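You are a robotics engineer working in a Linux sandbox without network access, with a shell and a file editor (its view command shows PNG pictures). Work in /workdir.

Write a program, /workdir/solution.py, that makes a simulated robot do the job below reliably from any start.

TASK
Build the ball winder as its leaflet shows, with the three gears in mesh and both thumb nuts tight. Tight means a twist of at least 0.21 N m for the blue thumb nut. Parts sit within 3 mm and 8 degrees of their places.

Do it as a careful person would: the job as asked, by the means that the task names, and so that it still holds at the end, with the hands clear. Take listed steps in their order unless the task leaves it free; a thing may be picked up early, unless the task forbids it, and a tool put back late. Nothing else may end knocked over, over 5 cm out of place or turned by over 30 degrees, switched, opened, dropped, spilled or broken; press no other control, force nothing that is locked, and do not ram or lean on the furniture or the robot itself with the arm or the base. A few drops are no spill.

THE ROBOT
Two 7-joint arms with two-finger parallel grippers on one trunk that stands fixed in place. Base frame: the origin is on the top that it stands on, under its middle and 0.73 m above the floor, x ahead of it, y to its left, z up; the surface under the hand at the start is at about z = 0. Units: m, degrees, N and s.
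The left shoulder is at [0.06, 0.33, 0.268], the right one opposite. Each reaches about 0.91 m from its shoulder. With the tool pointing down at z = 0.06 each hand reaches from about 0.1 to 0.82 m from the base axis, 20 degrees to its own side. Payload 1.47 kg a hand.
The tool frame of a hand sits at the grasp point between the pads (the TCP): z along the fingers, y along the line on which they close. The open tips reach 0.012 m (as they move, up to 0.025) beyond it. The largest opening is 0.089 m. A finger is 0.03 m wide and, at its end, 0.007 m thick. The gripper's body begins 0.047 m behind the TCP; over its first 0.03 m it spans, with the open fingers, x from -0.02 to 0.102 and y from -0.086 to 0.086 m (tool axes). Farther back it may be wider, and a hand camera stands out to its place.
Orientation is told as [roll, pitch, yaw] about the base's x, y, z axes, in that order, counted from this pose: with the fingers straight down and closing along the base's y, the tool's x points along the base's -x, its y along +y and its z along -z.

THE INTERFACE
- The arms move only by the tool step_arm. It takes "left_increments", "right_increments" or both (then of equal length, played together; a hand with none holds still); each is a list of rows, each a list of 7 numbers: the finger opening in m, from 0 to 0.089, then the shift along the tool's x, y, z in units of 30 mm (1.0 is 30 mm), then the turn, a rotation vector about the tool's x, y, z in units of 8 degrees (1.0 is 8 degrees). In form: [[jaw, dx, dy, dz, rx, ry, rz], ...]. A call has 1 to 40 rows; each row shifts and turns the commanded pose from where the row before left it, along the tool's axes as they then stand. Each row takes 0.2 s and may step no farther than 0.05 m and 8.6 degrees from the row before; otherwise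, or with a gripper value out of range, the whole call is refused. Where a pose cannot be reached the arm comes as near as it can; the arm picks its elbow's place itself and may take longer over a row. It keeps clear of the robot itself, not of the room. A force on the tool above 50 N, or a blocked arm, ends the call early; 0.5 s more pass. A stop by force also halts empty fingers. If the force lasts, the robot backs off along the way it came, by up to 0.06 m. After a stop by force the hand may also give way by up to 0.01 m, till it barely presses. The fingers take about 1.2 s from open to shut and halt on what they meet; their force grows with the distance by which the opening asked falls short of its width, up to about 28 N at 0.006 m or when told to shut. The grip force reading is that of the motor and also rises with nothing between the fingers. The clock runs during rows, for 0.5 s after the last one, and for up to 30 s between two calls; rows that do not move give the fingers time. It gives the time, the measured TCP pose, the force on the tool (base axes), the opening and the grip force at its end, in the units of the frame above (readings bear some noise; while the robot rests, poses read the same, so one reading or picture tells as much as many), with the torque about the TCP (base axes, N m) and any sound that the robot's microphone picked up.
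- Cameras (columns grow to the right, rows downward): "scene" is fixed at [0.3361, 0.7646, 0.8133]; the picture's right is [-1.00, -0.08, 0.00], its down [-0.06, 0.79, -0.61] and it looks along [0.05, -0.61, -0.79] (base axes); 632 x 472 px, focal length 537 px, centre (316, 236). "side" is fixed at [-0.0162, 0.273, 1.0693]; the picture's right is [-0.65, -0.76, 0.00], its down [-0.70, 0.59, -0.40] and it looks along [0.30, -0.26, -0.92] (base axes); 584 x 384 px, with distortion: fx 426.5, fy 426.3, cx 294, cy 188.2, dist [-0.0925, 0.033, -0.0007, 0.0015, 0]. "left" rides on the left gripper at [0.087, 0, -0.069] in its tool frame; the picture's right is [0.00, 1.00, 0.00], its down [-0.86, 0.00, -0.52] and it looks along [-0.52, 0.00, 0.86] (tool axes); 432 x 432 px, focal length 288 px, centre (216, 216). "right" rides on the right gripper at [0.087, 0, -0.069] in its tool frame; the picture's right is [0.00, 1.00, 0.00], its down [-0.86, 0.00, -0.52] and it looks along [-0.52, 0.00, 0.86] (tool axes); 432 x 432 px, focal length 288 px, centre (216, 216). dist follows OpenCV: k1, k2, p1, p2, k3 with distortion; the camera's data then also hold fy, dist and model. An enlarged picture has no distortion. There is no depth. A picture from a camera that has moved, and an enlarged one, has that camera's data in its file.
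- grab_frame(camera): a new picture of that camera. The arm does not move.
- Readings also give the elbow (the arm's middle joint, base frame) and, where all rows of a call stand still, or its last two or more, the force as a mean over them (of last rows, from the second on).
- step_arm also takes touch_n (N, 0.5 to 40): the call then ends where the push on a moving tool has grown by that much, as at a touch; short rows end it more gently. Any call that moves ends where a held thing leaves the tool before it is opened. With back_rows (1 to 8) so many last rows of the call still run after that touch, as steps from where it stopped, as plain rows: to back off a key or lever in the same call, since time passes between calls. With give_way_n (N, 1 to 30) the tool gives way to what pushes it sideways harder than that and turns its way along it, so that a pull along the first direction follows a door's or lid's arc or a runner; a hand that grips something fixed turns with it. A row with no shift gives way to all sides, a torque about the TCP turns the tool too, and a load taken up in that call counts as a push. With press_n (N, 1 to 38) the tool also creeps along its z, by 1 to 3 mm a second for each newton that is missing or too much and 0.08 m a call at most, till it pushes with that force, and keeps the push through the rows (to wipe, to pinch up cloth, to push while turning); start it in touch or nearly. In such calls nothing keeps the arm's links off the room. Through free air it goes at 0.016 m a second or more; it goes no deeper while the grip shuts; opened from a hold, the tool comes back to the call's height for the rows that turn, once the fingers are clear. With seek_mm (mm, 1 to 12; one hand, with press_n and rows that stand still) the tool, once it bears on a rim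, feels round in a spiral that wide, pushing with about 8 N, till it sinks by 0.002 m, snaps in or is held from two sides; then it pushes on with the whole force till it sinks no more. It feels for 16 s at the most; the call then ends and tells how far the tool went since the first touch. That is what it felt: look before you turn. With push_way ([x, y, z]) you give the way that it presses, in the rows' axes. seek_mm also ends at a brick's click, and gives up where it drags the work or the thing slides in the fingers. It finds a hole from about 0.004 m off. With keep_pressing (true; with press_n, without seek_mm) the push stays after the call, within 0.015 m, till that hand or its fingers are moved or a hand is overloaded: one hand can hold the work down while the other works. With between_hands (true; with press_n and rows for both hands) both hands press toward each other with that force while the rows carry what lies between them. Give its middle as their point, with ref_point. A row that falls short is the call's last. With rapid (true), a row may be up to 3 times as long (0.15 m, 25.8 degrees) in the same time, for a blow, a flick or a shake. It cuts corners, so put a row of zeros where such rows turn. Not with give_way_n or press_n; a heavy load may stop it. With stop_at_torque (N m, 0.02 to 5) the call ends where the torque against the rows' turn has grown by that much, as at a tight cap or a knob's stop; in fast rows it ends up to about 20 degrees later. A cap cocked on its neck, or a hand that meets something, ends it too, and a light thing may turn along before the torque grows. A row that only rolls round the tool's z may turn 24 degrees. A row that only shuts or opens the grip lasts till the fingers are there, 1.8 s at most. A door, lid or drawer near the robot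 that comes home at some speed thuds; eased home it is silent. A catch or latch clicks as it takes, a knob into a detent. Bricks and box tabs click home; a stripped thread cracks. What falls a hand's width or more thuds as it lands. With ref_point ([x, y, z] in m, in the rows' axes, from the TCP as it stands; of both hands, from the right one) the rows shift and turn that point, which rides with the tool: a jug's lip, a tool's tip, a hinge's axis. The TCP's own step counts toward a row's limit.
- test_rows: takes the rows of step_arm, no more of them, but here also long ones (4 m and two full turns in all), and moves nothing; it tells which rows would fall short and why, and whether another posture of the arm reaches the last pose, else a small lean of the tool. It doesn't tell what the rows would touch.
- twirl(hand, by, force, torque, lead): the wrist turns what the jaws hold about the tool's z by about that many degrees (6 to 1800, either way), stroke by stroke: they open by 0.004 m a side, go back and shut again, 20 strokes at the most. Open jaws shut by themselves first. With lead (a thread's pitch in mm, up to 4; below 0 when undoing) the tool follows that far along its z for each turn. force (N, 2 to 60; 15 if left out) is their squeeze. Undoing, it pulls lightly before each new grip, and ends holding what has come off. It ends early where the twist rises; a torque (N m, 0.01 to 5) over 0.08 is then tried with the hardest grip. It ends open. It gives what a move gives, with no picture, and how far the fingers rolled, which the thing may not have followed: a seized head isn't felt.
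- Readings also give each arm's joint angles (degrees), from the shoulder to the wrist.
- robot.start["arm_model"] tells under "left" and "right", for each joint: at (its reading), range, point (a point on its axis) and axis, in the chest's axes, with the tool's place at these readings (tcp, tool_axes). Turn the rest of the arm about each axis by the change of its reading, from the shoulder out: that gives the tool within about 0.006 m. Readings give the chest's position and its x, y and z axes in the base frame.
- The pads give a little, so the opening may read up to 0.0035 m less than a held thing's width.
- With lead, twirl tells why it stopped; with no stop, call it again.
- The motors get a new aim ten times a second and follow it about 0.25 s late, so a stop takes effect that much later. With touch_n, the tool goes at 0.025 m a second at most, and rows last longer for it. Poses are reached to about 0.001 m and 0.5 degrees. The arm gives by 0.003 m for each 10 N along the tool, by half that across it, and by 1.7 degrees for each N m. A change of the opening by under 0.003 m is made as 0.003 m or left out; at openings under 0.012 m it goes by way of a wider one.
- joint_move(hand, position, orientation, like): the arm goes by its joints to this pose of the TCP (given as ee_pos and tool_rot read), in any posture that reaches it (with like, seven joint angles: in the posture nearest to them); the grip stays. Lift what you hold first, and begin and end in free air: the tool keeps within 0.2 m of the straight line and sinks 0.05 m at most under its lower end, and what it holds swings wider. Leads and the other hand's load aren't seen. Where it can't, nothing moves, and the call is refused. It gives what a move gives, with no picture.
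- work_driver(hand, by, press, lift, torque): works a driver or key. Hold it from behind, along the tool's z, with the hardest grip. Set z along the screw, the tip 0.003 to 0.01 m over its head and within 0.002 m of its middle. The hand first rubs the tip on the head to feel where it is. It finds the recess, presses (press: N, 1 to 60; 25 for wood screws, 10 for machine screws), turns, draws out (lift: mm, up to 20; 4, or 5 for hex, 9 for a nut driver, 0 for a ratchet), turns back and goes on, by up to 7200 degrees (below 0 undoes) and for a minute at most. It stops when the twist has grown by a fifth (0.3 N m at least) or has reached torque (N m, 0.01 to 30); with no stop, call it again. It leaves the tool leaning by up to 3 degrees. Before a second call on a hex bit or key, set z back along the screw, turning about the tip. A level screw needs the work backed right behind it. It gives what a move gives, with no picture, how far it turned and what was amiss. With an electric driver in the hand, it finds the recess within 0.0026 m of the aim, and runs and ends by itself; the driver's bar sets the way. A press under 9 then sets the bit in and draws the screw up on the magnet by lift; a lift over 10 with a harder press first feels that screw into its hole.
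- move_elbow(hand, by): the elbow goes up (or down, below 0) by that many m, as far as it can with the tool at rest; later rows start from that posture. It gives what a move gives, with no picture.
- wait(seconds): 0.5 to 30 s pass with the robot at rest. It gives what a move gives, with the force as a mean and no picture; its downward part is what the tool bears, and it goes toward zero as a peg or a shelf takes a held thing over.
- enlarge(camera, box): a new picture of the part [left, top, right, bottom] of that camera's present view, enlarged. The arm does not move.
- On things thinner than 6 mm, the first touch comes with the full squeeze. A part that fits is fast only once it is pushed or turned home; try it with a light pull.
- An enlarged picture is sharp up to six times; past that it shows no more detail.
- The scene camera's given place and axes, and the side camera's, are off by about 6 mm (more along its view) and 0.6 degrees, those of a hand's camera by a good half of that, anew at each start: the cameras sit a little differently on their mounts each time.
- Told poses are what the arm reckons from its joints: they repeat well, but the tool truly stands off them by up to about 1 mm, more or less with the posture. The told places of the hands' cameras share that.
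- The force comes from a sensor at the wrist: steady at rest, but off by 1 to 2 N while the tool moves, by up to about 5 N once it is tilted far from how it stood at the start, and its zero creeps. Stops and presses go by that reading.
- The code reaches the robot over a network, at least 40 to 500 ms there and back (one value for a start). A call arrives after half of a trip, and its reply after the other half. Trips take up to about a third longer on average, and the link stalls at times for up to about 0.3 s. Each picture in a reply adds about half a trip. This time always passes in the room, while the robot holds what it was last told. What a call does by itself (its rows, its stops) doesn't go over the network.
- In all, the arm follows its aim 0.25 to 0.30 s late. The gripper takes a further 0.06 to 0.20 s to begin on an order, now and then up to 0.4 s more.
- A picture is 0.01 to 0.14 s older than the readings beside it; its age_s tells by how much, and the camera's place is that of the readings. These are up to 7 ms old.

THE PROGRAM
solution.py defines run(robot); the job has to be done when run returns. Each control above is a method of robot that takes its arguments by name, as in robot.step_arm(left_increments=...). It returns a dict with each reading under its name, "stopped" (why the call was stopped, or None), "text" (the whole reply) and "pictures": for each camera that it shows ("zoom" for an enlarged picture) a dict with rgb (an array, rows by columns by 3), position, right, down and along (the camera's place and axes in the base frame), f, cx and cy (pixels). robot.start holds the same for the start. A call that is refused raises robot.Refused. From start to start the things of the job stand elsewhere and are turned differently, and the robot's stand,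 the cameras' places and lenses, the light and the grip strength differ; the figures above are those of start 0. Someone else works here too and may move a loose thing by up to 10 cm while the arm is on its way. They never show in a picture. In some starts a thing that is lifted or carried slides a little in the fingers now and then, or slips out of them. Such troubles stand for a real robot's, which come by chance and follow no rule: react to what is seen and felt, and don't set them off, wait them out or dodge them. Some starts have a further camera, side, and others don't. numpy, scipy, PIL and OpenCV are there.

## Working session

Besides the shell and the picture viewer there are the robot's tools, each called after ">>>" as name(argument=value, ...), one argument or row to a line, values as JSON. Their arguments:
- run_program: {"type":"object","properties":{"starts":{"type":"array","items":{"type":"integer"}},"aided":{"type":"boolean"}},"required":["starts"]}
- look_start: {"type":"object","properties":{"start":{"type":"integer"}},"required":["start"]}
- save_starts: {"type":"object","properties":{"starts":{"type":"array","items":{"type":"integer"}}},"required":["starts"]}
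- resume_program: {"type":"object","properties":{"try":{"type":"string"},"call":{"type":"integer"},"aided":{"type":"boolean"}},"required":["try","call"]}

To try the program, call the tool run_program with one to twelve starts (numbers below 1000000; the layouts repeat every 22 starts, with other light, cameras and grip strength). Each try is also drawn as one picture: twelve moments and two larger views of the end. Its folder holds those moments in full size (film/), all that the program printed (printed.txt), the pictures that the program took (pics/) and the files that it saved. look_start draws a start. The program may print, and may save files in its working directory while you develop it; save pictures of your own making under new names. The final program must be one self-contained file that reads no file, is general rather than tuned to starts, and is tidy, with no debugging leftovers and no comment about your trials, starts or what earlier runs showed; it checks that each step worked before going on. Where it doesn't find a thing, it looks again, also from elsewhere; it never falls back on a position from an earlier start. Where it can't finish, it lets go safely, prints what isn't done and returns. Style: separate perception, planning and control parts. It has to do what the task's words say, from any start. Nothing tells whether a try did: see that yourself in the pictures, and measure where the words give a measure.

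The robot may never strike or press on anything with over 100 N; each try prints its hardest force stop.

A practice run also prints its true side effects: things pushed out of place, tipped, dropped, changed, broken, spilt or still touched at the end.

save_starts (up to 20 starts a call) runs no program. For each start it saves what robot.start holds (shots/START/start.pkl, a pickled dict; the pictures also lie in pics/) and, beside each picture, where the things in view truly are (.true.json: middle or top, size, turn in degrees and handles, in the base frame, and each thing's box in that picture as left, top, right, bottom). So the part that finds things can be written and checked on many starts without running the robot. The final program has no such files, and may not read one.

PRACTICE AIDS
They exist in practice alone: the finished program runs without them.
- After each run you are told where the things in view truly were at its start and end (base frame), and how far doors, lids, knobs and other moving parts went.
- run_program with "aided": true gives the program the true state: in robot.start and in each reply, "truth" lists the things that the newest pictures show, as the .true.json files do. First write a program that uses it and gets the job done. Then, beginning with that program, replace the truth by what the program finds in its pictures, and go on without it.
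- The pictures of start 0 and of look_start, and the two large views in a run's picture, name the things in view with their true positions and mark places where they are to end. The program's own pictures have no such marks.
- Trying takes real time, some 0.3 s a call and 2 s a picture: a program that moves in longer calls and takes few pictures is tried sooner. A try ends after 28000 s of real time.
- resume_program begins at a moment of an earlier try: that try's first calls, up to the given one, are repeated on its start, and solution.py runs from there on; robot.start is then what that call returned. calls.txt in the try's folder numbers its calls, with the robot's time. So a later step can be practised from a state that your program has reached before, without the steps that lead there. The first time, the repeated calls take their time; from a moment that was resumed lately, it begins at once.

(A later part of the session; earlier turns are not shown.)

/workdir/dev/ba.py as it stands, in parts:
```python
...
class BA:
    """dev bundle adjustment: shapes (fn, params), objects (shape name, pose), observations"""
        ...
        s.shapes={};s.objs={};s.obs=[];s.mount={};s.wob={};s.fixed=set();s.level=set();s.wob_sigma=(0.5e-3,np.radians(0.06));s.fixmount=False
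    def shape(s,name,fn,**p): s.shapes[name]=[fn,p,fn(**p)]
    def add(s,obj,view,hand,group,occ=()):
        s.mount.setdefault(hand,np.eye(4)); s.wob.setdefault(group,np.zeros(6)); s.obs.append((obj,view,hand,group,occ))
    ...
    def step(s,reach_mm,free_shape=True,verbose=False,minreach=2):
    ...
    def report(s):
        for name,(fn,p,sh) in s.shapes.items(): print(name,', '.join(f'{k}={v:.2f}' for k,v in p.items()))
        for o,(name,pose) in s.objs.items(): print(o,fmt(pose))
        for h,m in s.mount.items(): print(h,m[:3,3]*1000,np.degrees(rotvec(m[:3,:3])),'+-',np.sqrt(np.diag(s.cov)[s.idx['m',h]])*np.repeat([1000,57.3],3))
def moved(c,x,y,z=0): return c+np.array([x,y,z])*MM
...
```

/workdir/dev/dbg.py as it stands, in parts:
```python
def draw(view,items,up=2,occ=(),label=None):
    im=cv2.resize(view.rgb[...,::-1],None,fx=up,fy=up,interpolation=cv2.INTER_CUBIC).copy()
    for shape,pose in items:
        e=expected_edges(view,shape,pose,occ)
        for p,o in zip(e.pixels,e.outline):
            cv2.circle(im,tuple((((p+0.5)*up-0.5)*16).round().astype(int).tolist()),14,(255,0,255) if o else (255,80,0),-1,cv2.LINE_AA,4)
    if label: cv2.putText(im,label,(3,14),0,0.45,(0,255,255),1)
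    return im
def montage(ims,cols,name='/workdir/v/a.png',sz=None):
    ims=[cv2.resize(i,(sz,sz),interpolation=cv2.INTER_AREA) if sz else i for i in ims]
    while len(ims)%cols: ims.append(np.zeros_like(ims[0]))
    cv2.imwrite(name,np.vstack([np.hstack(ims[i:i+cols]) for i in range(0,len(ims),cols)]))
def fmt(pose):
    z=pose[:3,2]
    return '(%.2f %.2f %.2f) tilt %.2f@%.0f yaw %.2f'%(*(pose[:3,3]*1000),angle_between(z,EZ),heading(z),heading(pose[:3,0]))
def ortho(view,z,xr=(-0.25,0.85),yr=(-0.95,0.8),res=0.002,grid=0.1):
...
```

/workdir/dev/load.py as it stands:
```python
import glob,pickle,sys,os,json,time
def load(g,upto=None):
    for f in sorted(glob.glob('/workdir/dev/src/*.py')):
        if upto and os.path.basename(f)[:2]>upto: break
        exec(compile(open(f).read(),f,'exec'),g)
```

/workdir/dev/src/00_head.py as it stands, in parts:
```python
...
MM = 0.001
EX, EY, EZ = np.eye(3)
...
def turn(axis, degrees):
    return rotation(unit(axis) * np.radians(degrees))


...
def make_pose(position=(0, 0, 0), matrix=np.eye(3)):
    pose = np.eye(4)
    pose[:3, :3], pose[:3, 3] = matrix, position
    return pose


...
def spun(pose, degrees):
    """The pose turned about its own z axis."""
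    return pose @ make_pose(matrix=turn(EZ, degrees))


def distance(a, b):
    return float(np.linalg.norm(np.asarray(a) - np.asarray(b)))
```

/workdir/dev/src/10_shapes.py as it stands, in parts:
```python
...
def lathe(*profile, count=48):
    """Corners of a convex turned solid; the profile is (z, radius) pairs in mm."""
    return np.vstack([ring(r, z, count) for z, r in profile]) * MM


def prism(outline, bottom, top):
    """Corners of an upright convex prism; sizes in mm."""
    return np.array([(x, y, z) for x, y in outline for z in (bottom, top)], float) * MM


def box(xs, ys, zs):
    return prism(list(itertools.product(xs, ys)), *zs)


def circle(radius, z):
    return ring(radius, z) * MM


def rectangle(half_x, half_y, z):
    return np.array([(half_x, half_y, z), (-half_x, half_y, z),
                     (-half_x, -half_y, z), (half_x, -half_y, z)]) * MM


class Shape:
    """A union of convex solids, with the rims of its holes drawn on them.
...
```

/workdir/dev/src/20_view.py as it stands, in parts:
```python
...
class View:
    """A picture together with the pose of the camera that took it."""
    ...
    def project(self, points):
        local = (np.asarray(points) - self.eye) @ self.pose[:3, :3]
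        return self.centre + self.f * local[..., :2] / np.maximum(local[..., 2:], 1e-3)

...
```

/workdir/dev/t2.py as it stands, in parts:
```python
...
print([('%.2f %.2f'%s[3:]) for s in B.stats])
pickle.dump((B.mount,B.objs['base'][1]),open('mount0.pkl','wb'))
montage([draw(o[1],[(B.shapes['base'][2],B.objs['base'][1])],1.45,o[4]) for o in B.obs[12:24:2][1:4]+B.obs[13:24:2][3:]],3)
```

View /workdir/v/a.png

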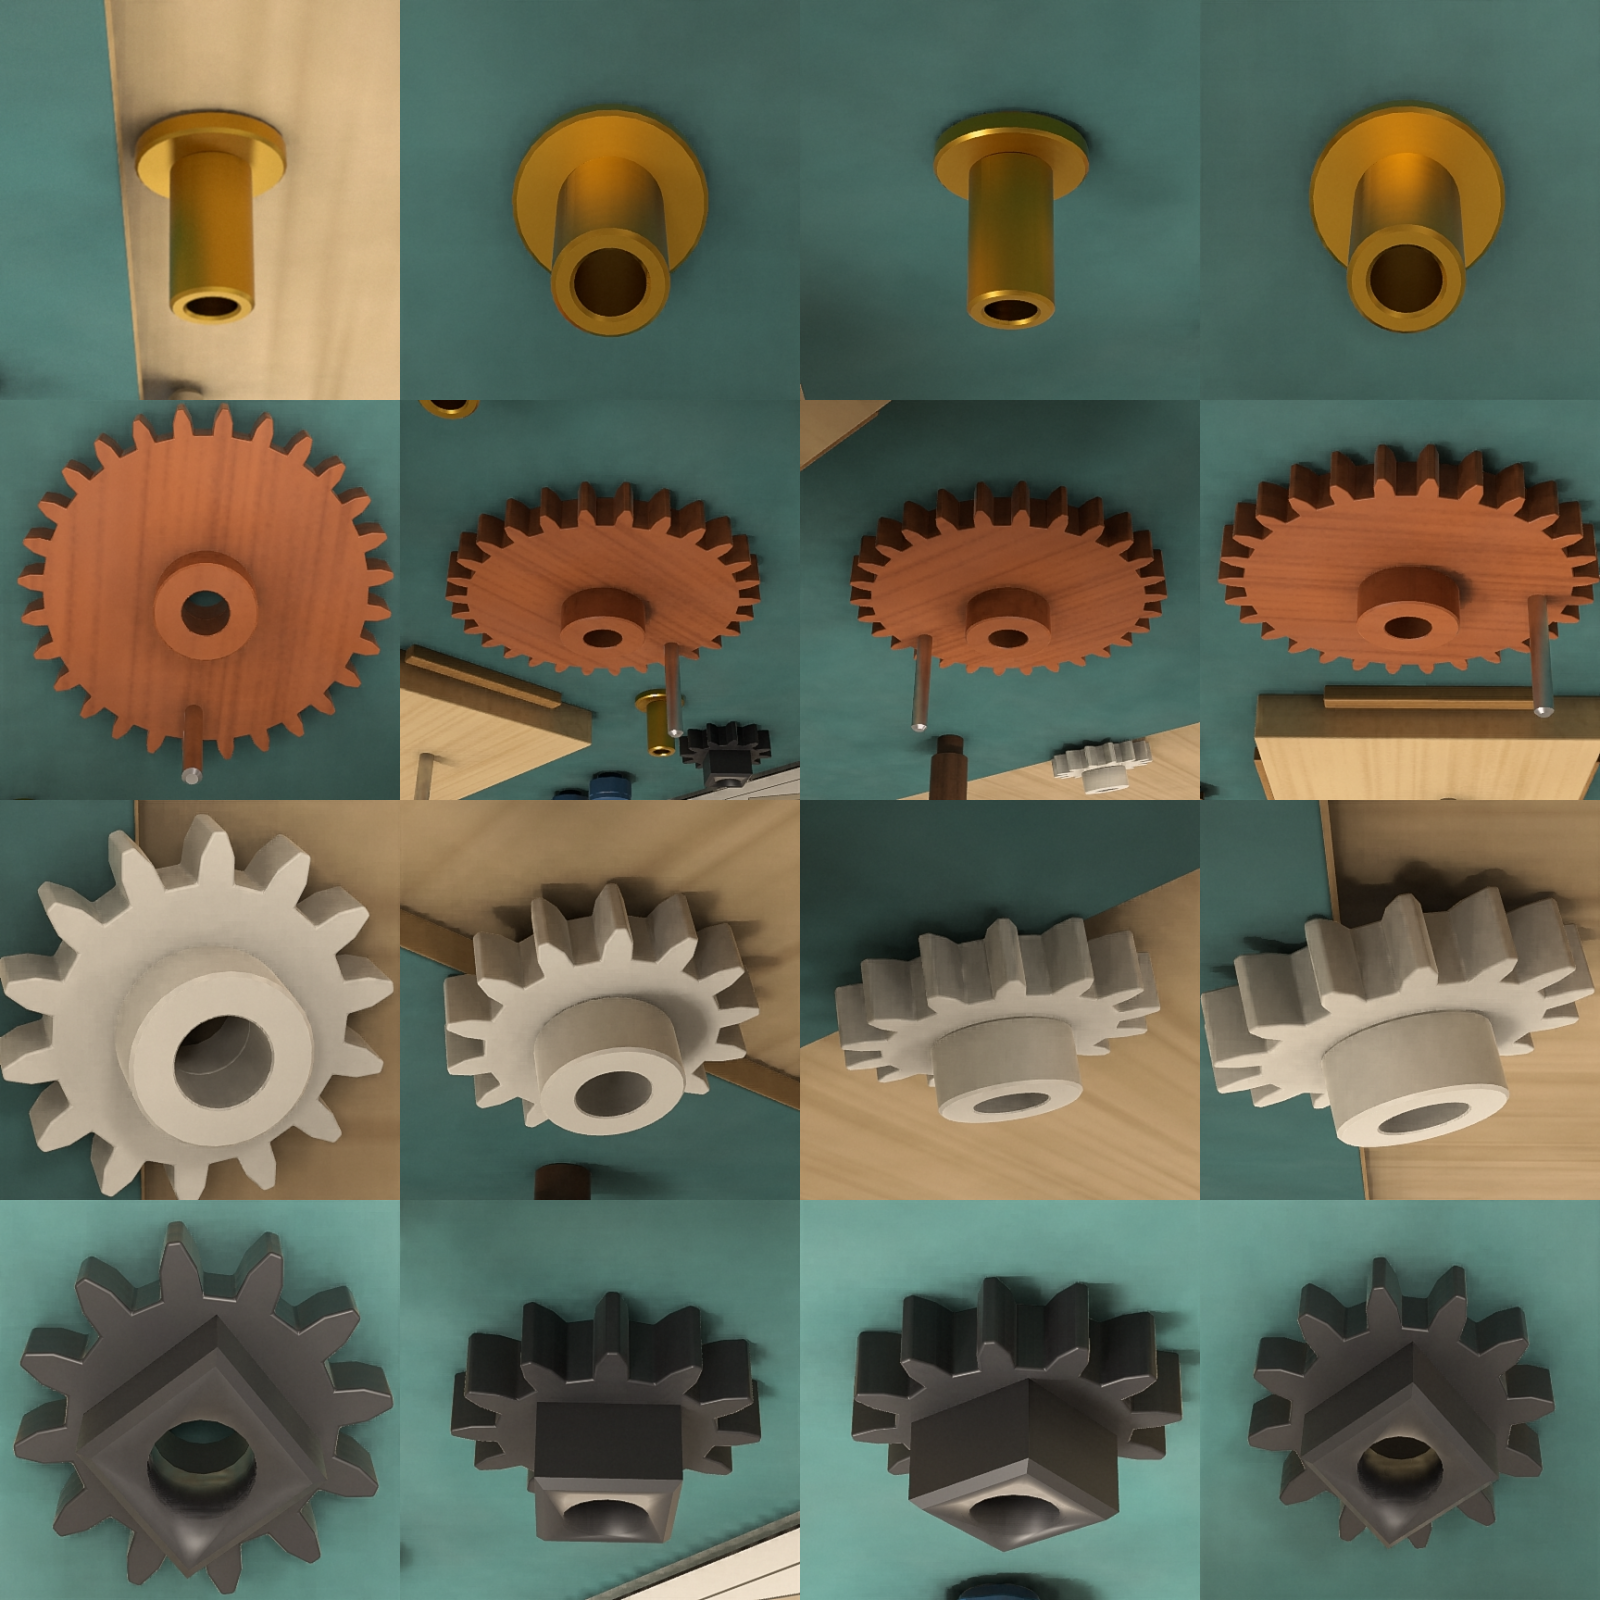

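View /workdir/v/b.png

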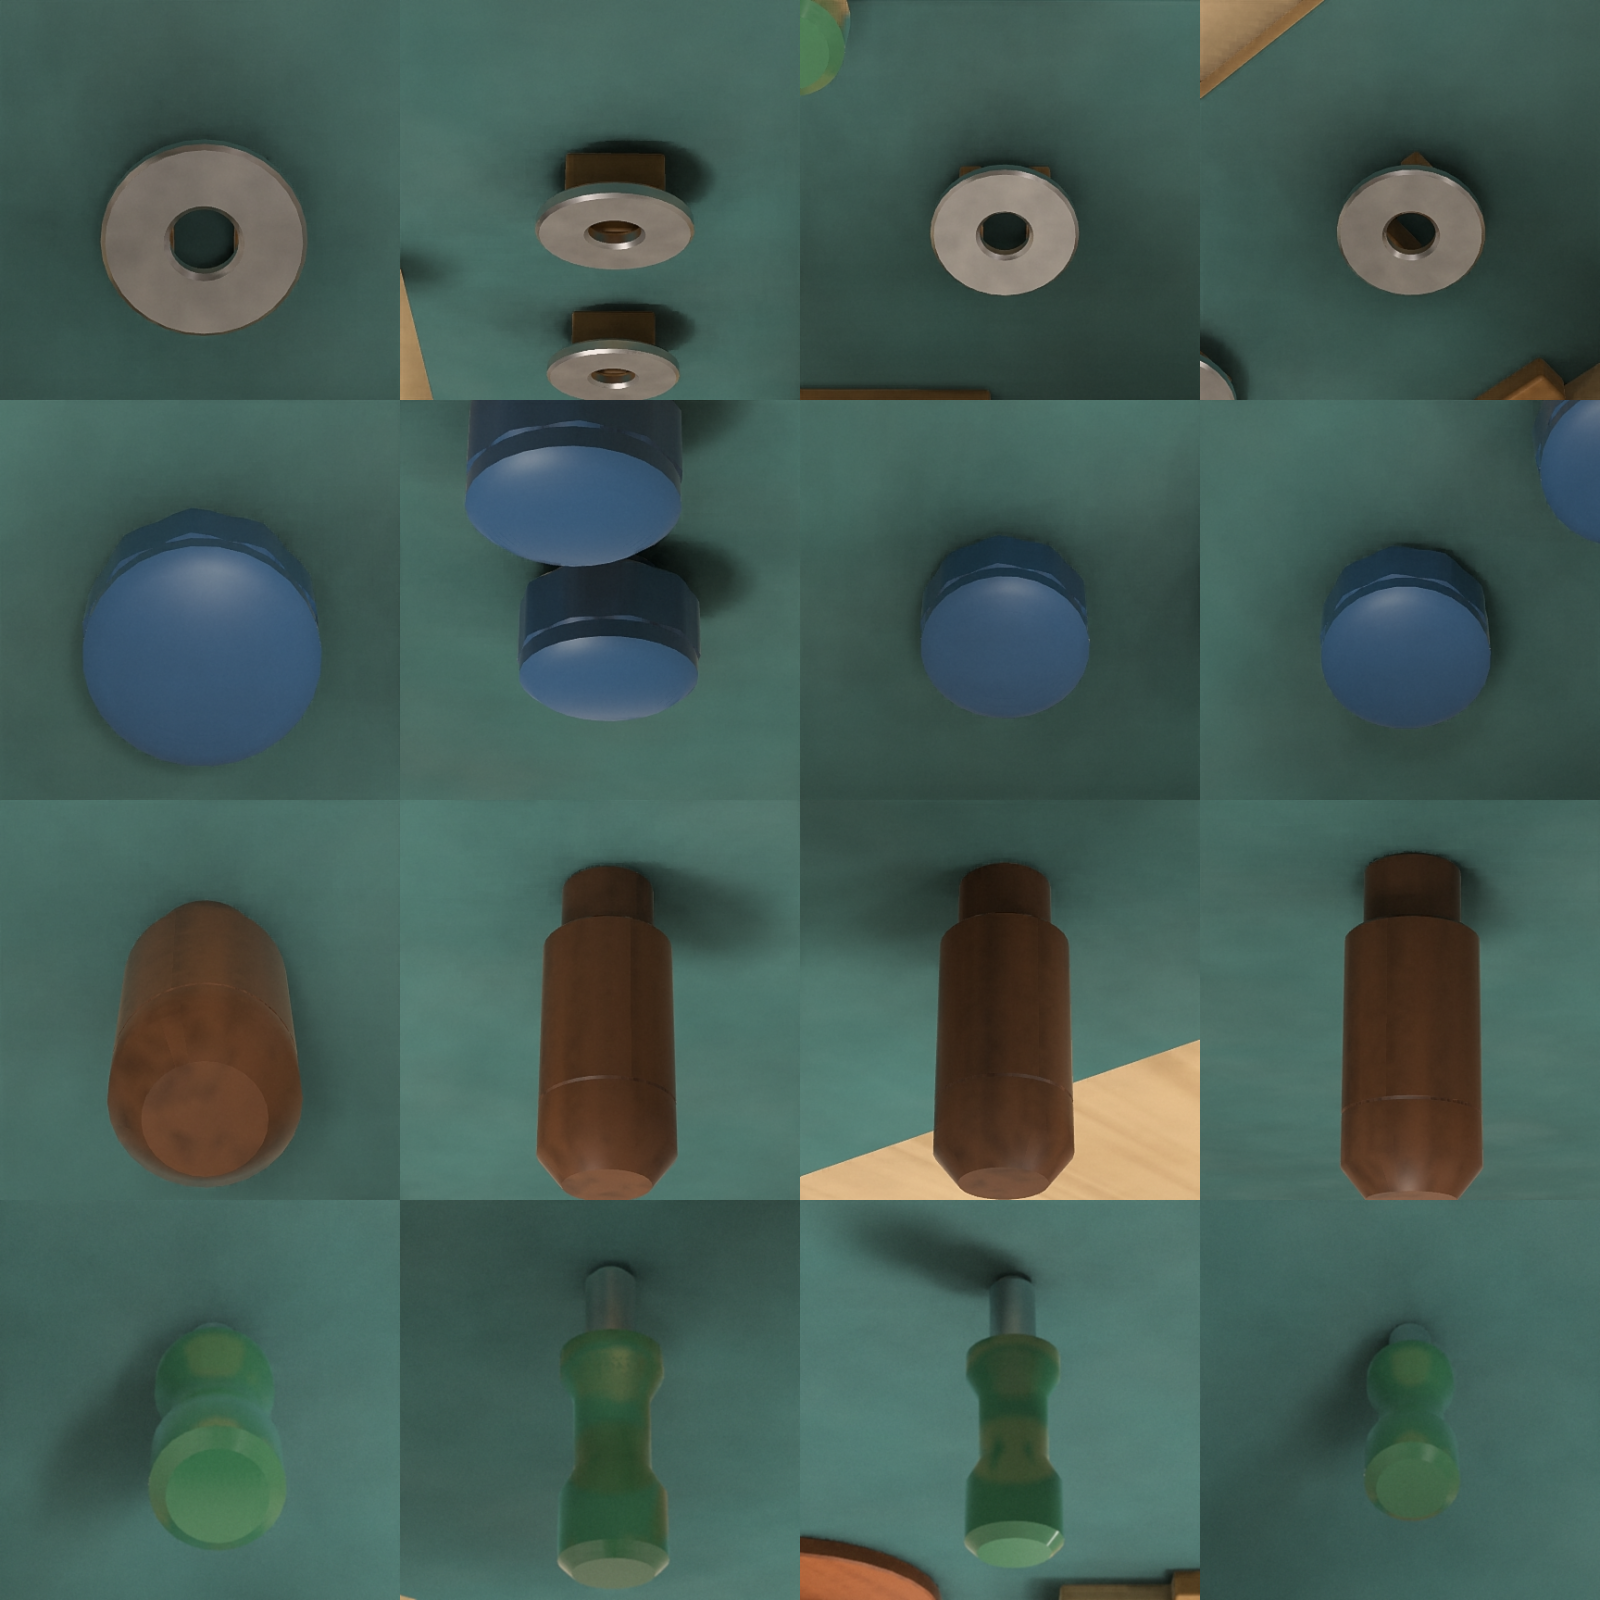

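View /workdir/v/leaf.png

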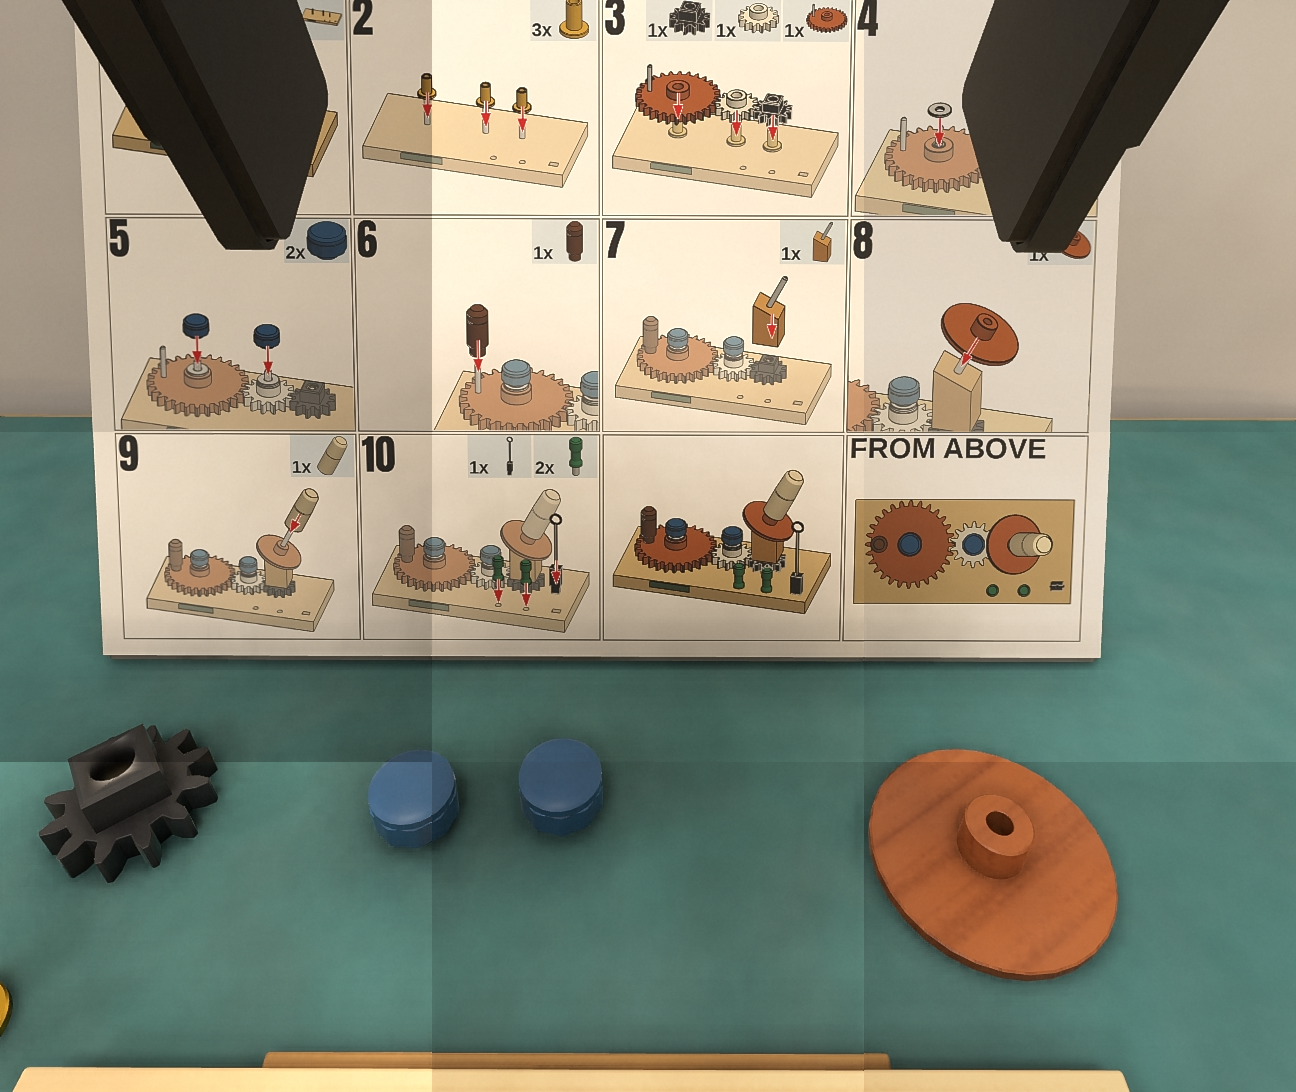

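```bash
cd /workdir/dev; cat > t3.py <<'E'
from load import *; load(globals()); exec(open('dbg.py').read())
log,truth=pickle.load(open('../runs/007_start0/data.pkl','rb'))
g=pickle.load(open('../runs/005_start0/geo0.pkl','rb'))
def ims(names): return [l[2]['rgb'][::-1,::-1,::-1] for l in log if l[0] in names]
def ims2(names): return [l[3]['rgb'][::-1,::-1,::-1] for l in g if l[0] in names]
a=ims(['spool disc'])[:3]+ims(['winding spool'])+ims2(['spool'])[:1]+ims2(['head'])+ims(['wire yarn guide'])[:2]+ims2(['guide'])
montage(a,4,'/workdir/v/a.png',sz=400)
E
python3 t3.py
```

```text
(no output)
```

View /workdir/v/a.png

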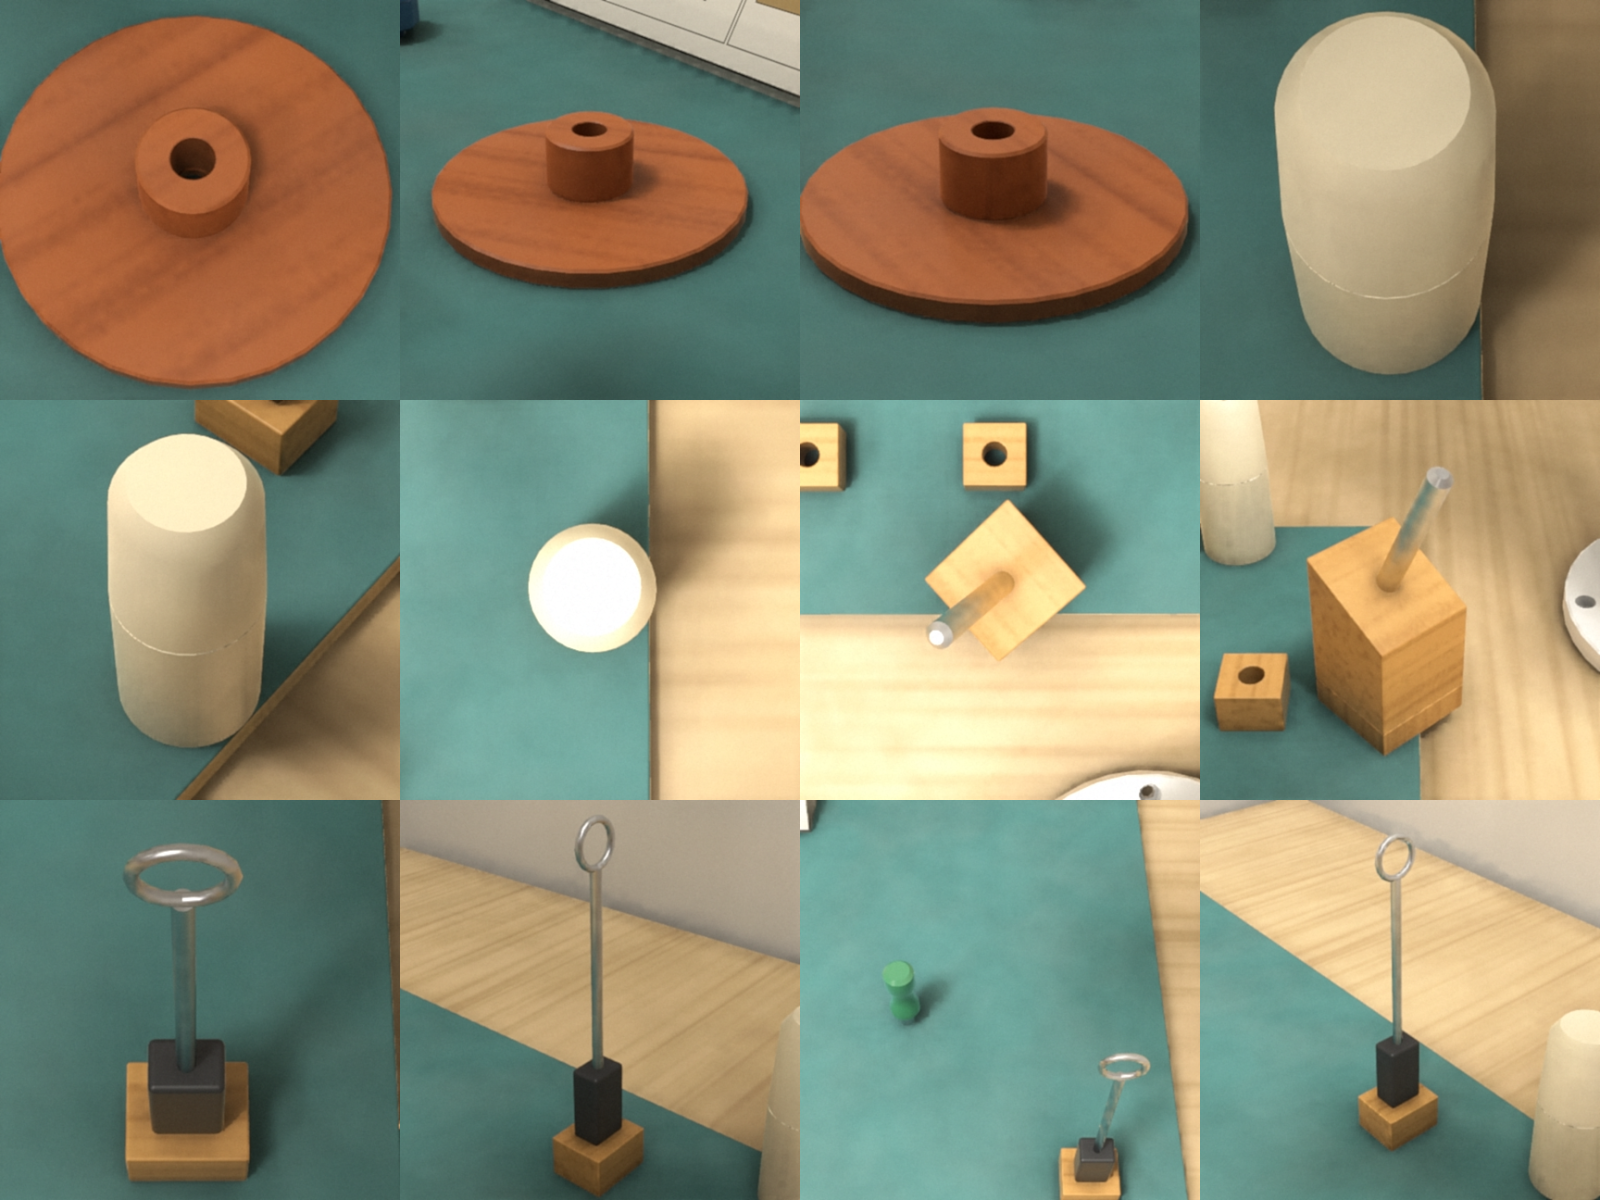

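```bash
cd /workdir/dev; cat > parts_fn.py <<'E'
def bush_fn(R,t,r,h,c,b):
    return Shape([lathe((0,R-c),(c,R),(t-c,R),(t,R-c)),lathe((t,r),(h-c,r),(h,r-c))],[circle(b,h)])
def teeth(n,rr,w0,rm,w1,rt,w2,t):
    tooth=prism([(rr-2,w0),(rr-2,-w0),(rr,w0+.001),(rr,-w0-.001),(rm,w1),(rm,-w1),(rt,w2),(rt,-w2)],0,t)
    return [lathe((0,rr),(t,rr))]+[tooth@turn(EZ,360*k/n).T for k in range(n)]
def crank_fn(rr,w0,rm,w1,rt,w2,t,hr,h,b,px,py,pr,ph):
    return Shape(teeth(28,rr,w0,rm,w1,rt,w2,t)+[lathe((t,hr),(h,hr)),moved(lathe((t,pr),(ph-1.2,pr),(ph,pr-1.2)),px,py)],[circle(b,h)])
def white_fn(rr,w0,rm,w1,rt,w2,t,hr,h,b):
    return Shape(teeth(14,rr,w0,rm,w1,rt,w2,t)+[lathe((t,hr),(h,hr))],[circle(b,h)])
def black_fn(rr,w0,rm,w1,rt,w2,t,s,hs,s2,h,b,a):
    hub=np.vstack([box((-s,s),(-s,s),(t,hs)),rectangle(s2,s2,h)])@turn(EZ,a).T
    return Shape(teeth(12,rr,w0,rm,w1,rt,w2,t)+[hub],[circle(b,h)])
def washer_fn(R,t,c,b): return Shape([lathe((0,R-c),(c,R),(t-c,R),(t,R-c))],[circle(b,t)])
def nut_fn(R,h1,r,h2,r3,h): return Shape([lathe((0,R),(h1,R)),lathe((h1,r),(h2,r)),lathe((h2,r-.05),(h,r3))])
def grip_fn(r0,h0,r,h1,r2,h): return Shape([lathe((0,r0),(h0,r0)),lathe((h0,r),(h1,r),(h,r2))])
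def post_fn(r0,h0,R,h1,h2,r,h3,h4,h5,r5,h):
    return Shape([lathe((0,r0-.8),(.8,r0),(h0,r0)),lathe((h0,R),(h1,R),(h2,r)),lathe((h2,r),(h3,r)),lathe((h3,r),(h4,R),(h5,R),(h,r5))])
def disc_fn(R,t,r,h,b): return Shape([lathe((0,R),(t,R),count=64),lathe((t,r),(h,r))],[circle(b,h)])
def spool_fn(R,h0,r1,h1,r2,h): return Shape([lathe((0,R),(h0,R),(h1,r1),(h,r2))])
def head_fn(s,hc,a,pr,pl,px):
    top=[(x,y,hc-x*np.tan(np.radians(a))) for x in(-s,s) for y in(-s,s)]
    blk=np.vstack([rectangle(s,s,0),np.array(top)*MM])
    pin=moved(lathe((-1,pr),(pl-1.5,pr),(pl,pr-1.5))@turn(EY,a).T,px,0,hc-px*np.tan(np.radians(a)))
    return Shape([blk,pin])
def guide_fn(hx,hy,z0,z1,wr,zr,R,tr):
    sol=[box((-hx,hx),(-hy,hy),(z0,z1)),lathe((z1,wr),(zr-R,wr),count=24)]
    n=16
    def sec(a): return np.array([((R+tr*np.cos(b))*np.cos(a),tr*np.sin(b),zr+(R+tr*np.cos(b))*np.sin(a)) for b in np.arange(16)*np.pi/8])*MM
    sol+=[np.vstack([sec(2*np.pi*k/n),sec(2*np.pi*(k+1)/n)]) for k in range(n)]
    return Shape(sol)
INIT={
'flanged brass bush':(bush_fn,dict(R=13,t=3,r=7,h=30,c=.5,b=4.3)),
'large crank gear':(crank_fn,dict(rr=50.5,w0=3,rm=55,w1=2.7,rt=59.3,w2=1,t=14,hr=15,h=25,b=7.3,px=46,py=0,pr=3,ph=52)),
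'white idler gear':(white_fn,dict(rr=22.5,w0=3,rm=27,w1=2.7,rt=31.4,w2=1,t=14,hr=13,h=25,b=7.3)),
'black spool gear':(black_fn,dict(rr=18.5,w0=3,rm=23,w1=2.7,rt=27.4,w2=1,t=14,s=12,hs=26,s2=10.5,h=28,b=7.3,a=0)),
'steel axle washer':(washer_fn,dict(R=13,t=3,c=.5,b=4.5)),
'blue thumb nut':(nut_fn,dict(R=14.7,h1=14,r=14,h2=18,r3=6,h=21)),
'crank grip':(grip_fn,dict(r0=8,h0=10,r=11,h1=51,r2=7,h=55)),
'green tension post':(post_fn,dict(r0=4,h0=15,R=8,h1=18,h2=23,r=5.5,h3=36,h4=40,h5=49,r5=6,h=51)),
'spool disc':(disc_fn,dict(R=40,t=5,r=11,h=20,b=4.3)),
'winding spool':(spool_fn,dict(R=16,h0=30,r1=14.5,h1=73,r2=11,h=77)),
'slanted spool head':(head_fn,dict(s=19,hc=62,a=30,pr=4,pl=52,px=0)),
'wire yarn guide':(guide_fn,dict(hx=8,hy=6,z0=14,z1=42,wr=1.7,zr=128.5,R=8,tr=1.5)),
}
def truth_pose(t):
    z=t['foot_top_z'][0]
    return make_pose([t['centre'][0],t['centre'][1],z],turn(EZ,t['yaw']))
E
cat > t4.py <<'E'
from load import *; load(globals()); exec(open('dbg.py').read()); exec(open('ba.py').read()); exec(open('parts_fn.py').read())
np.set_printoptions(precision=2,suppress=True,linewidth=150)
log,truth=pickle.load(open('../runs/007_start0/data.pkl','rb'))
g5=pickle.load(open('../runs/005_start0/geo0.pkl','rb'))
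mount,bp=pickle.load(open('mount0.pkl','rb'))
ims=[]
for name in sys.argv[1:]:
    name=[k for k in INIT if name in k][0]
    B=BA();B.mount=dict(mount);B.fixmount=True
    fn,p=INIT[name];B.shape(name,fn,**p)
    T=[t for t in truth if t['name']==name]
    obs=[(h,pic,tool,op) for nm,h,pic,tool,q,op in log if nm==name]
    obs+=[(l[1],l[3],None,None) for l in g5 if l[0] in name.split() and l[0]not in('crank','spool') or (l[0],name) in(('crank','large crank gear'),('spool','winding spool'))]
    for g,(h,pic,tool,op) in enumerate(obs):
        v=View(pic,mount[h])
        k=int(np.argmin([distance(v.project(np.array(t['centre'])),(216,216)) for t in T]))
        if k not in B.objs:
            P=truth_pose(T[k])
            if 'head' in name: P=P@make_pose([-0.004,0,0])
            if T[k]['tilt']: P=make_pose([T[k]['centre'][0],T[k]['centre'][1]-0.003,0.007],turn(EX,-14)@turn(EZ,T[k]['yaw']))
            else: B.level.add(k)
            B.objs[k]=(name,P)
        B.add(k,v,h,g)
    for r in (4,3,3,2,2,1.5): B.step(r,False)
    for r in (2,2,1.5,1.5,1,1,.7,.5,.5,.3,.3,.3): B.step(r)
    B.mount={};B.report()
    print([('%.2f %.2f'%s[3:]) for s in B.stats])
    ims+=[draw(o[1],[(B.shapes[name][2],B.objs[o[0]][1])],1.0,o[4])[::-1,::-1] for o in (B.obs[:3]+B.obs[-1:])]
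montage(ims,4,sz=400)
E
python3 t4.py bush large white black
```

```text
flanged brass bush R=12.63, t=2.76, r=6.80, h=28.16, c=-0.01, b=4.13
2 (170.16 -11.61 1.07) tilt 0.00@-4 yaw -179.94
0 (232.29 357.47 10.25) tilt 0.00@165 yaw -105.32
1 (431.22 220.58 10.42) tilt 0.00@159 yaw -125.54
['0.31 0.75', '0.38 0.86', '0.35 0.84', '0.39 0.87', '0.49 0.70', '0.37 0.85', '0.36 0.91', '0.21 0.95', '0.36 0.88']
large crank gear rr=50.37, w0=2.89, rm=54.41, w1=2.53, rt=57.93, w2=0.94, t=11.16, hr=15.63, h=23.58, b=7.09, px=45.81, py=-0.07, pr=2.29, ph=51.01
0 (336.19 287.07 10.32) tilt 0.00@129 yaw 174.43
['0.26 0.73', '0.27 0.68', '0.28 0.68', '0.30 0.71', '0.19 0.79', '0.25 0.74']
white idler gear rr=20.38, w0=2.93, rm=25.06, w1=2.77, rt=30.69, w2=1.26, t=14.53, hr=13.58, h=25.84, b=7.11
0 (418.84 476.79 6.66) tilt 15.39@87 yaw -94.33
['0.67 0.18', '0.72 0.15', '0.79 0.13', '0.81 0.13', '0.59 0.19', '0.68 0.17']Traceback (most recent call last):
  File "/workdir/dev/t4.py", line 10, in <module>
    fn,p=INIT[name];B.shape(name,fn,**p)
                    ~~~~~~~^^^^^^^^^^^^^
TypeError: BA.shape() got multiple values for argument 's'
```

View /workdir/v/a.png

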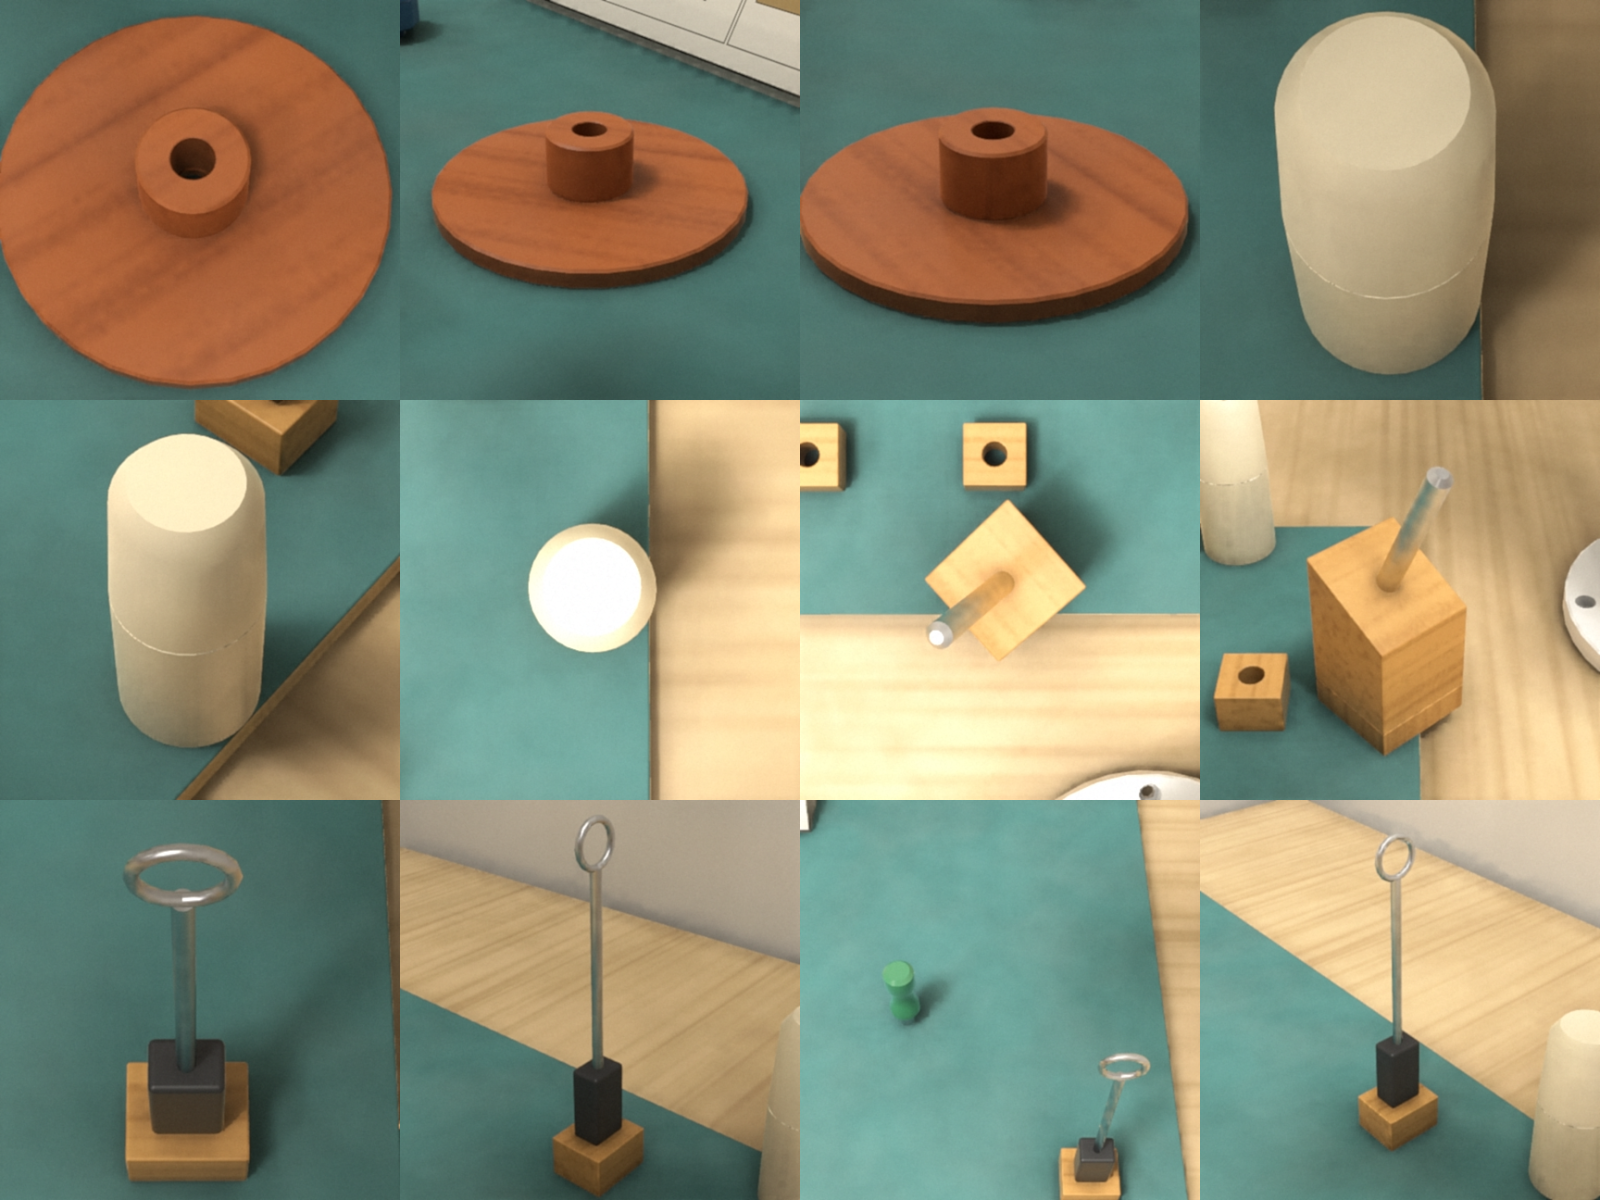

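```bash
cd /workdir/dev; sed -i 's/def shape(s,name,fn,\*\*p)/def shape(s,name,fn,\/,**p)/' ba.py
python3 - <<'E'
s=open('t4.py').read()
s=s.replace("    for r in (4,3,3,2,2,1.5): B.step(r,False)\n","""    if 'gear' in name and 'large' not in name:
        P0=B.objs[0][1];res=[]
        for a in (0,7,14,21):
            B.objs[0]=(name,spun(P0,a));B.wob={g:np.zeros(6) for g in B.wob}
            for r in (4,3,3,2,2,1.5,1): B.step(r,False)
            res.append((np.mean([s[4] for s in B.stats]),a,B.objs[0]))
        print([r[:2] for r in res]);B.objs[0]=max(res)[2];B.wob={g:np.zeros(6) for g in B.wob}
    for r in (4,3,3,2,2,1.5): B.step(r,False)
""")
s=s.replace("for r in (2,2,1.5,1.5,1,1,.7,.5,.5,.3,.3,.3): B.step(r)","for r in REACH.get(name.split()[-1],(2,2,1.5,1.5,1,1,.7,.5,.5,.3,.3,.3)): B.step(r)")
s=s.replace("ims=[]","ims=[];REACH={'bush':(.5,.4,.3,.3,.3,.3),'washer':(.5,.4,.3,.3,.3,.3)}")
open('t4.py','w').write(s)
s=open('parts_fn.py').read()
s=s.replace("dict(R=13,t=3,r=7,h=30,c=.5,b=4.3)","dict(R=12.8,t=3.5,r=6.9,h=29.5,c=.6,b=4.2)").replace("rr=22.5,w0=3,rm=27,w1=2.7,rt=31.4,w2=1,t=14","rr=22.5,w0=3,rm=27,w1=2.5,rt=30.7,w2=1,t=12").replace("rt=27.4,w2=1,t=14","rt=26.8,w2=1,t=12")
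open('parts_fn.py','w').write(s)
E
python3 t4.py bush large white black
```

```text
flanged brass bush R=12.64, t=3.90, r=6.81, h=29.24, c=0.58, b=4.08
2 (170.16 -11.61 0.58) tilt 0.00@52 yaw -177.41
0 (232.31 357.46 9.72) tilt 0.00@166 yaw -105.27
1 (431.21 220.59 9.94) tilt 0.00@155 yaw -125.66
['0.32 0.80', '0.41 0.74', '0.36 0.73', '0.44 0.77', '0.41 0.62', '0.43 0.74', '0.45 0.68', '0.21 0.94', '0.42 0.76']
large crank gear rr=50.37, w0=2.89, rm=54.41, w1=2.53, rt=57.93, w2=0.94, t=11.16, hr=15.63, h=23.58, b=7.09, px=45.81, py=-0.07, pr=2.29, ph=51.01
0 (336.19 287.07 10.32) tilt 0.00@129 yaw 174.43
['0.26 0.73', '0.27 0.68', '0.28 0.68', '0.30 0.71', '0.19 0.79', '0.25 0.74']
[(np.float32(0.109779656), 0), (np.float32(0.46681336), 7), (np.float32(0.4625876), 14), (np.float32(0.4646306), 21)]
white idler gear rr=22.87, w0=2.79, rm=26.75, w1=2.54, rt=30.45, w2=0.96, t=11.22, hr=13.64, h=23.74, b=7.11
0 (419.36 477.97 8.26) tilt 13.67@91 yaw -81.54
['0.33 0.80', '0.33 0.81', '0.44 0.68', '0.49 0.67', '0.28 0.84', '0.35 0.80']
[(np.float32(0.36342588), 0), (np.float32(0.36298597), 7), (np.float32(0.05955122), 14), (np.float32(0.28018364), 21)]
black spool gear rr=19.04, w0=2.78, rm=22.98, w1=2.48, rt=26.59, w2=0.90, t=11.24, s=11.72, hs=25.08, s2=10.24, h=26.57, b=7.04, a=-0.02
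0 (502.18 203.36 10.12) tilt 0.00@177 yaw 38.22
['0.41 0.68', '0.39 0.70', '0.37 0.72', '0.33 0.70', '0.43 0.71', '0.34 0.70']
```

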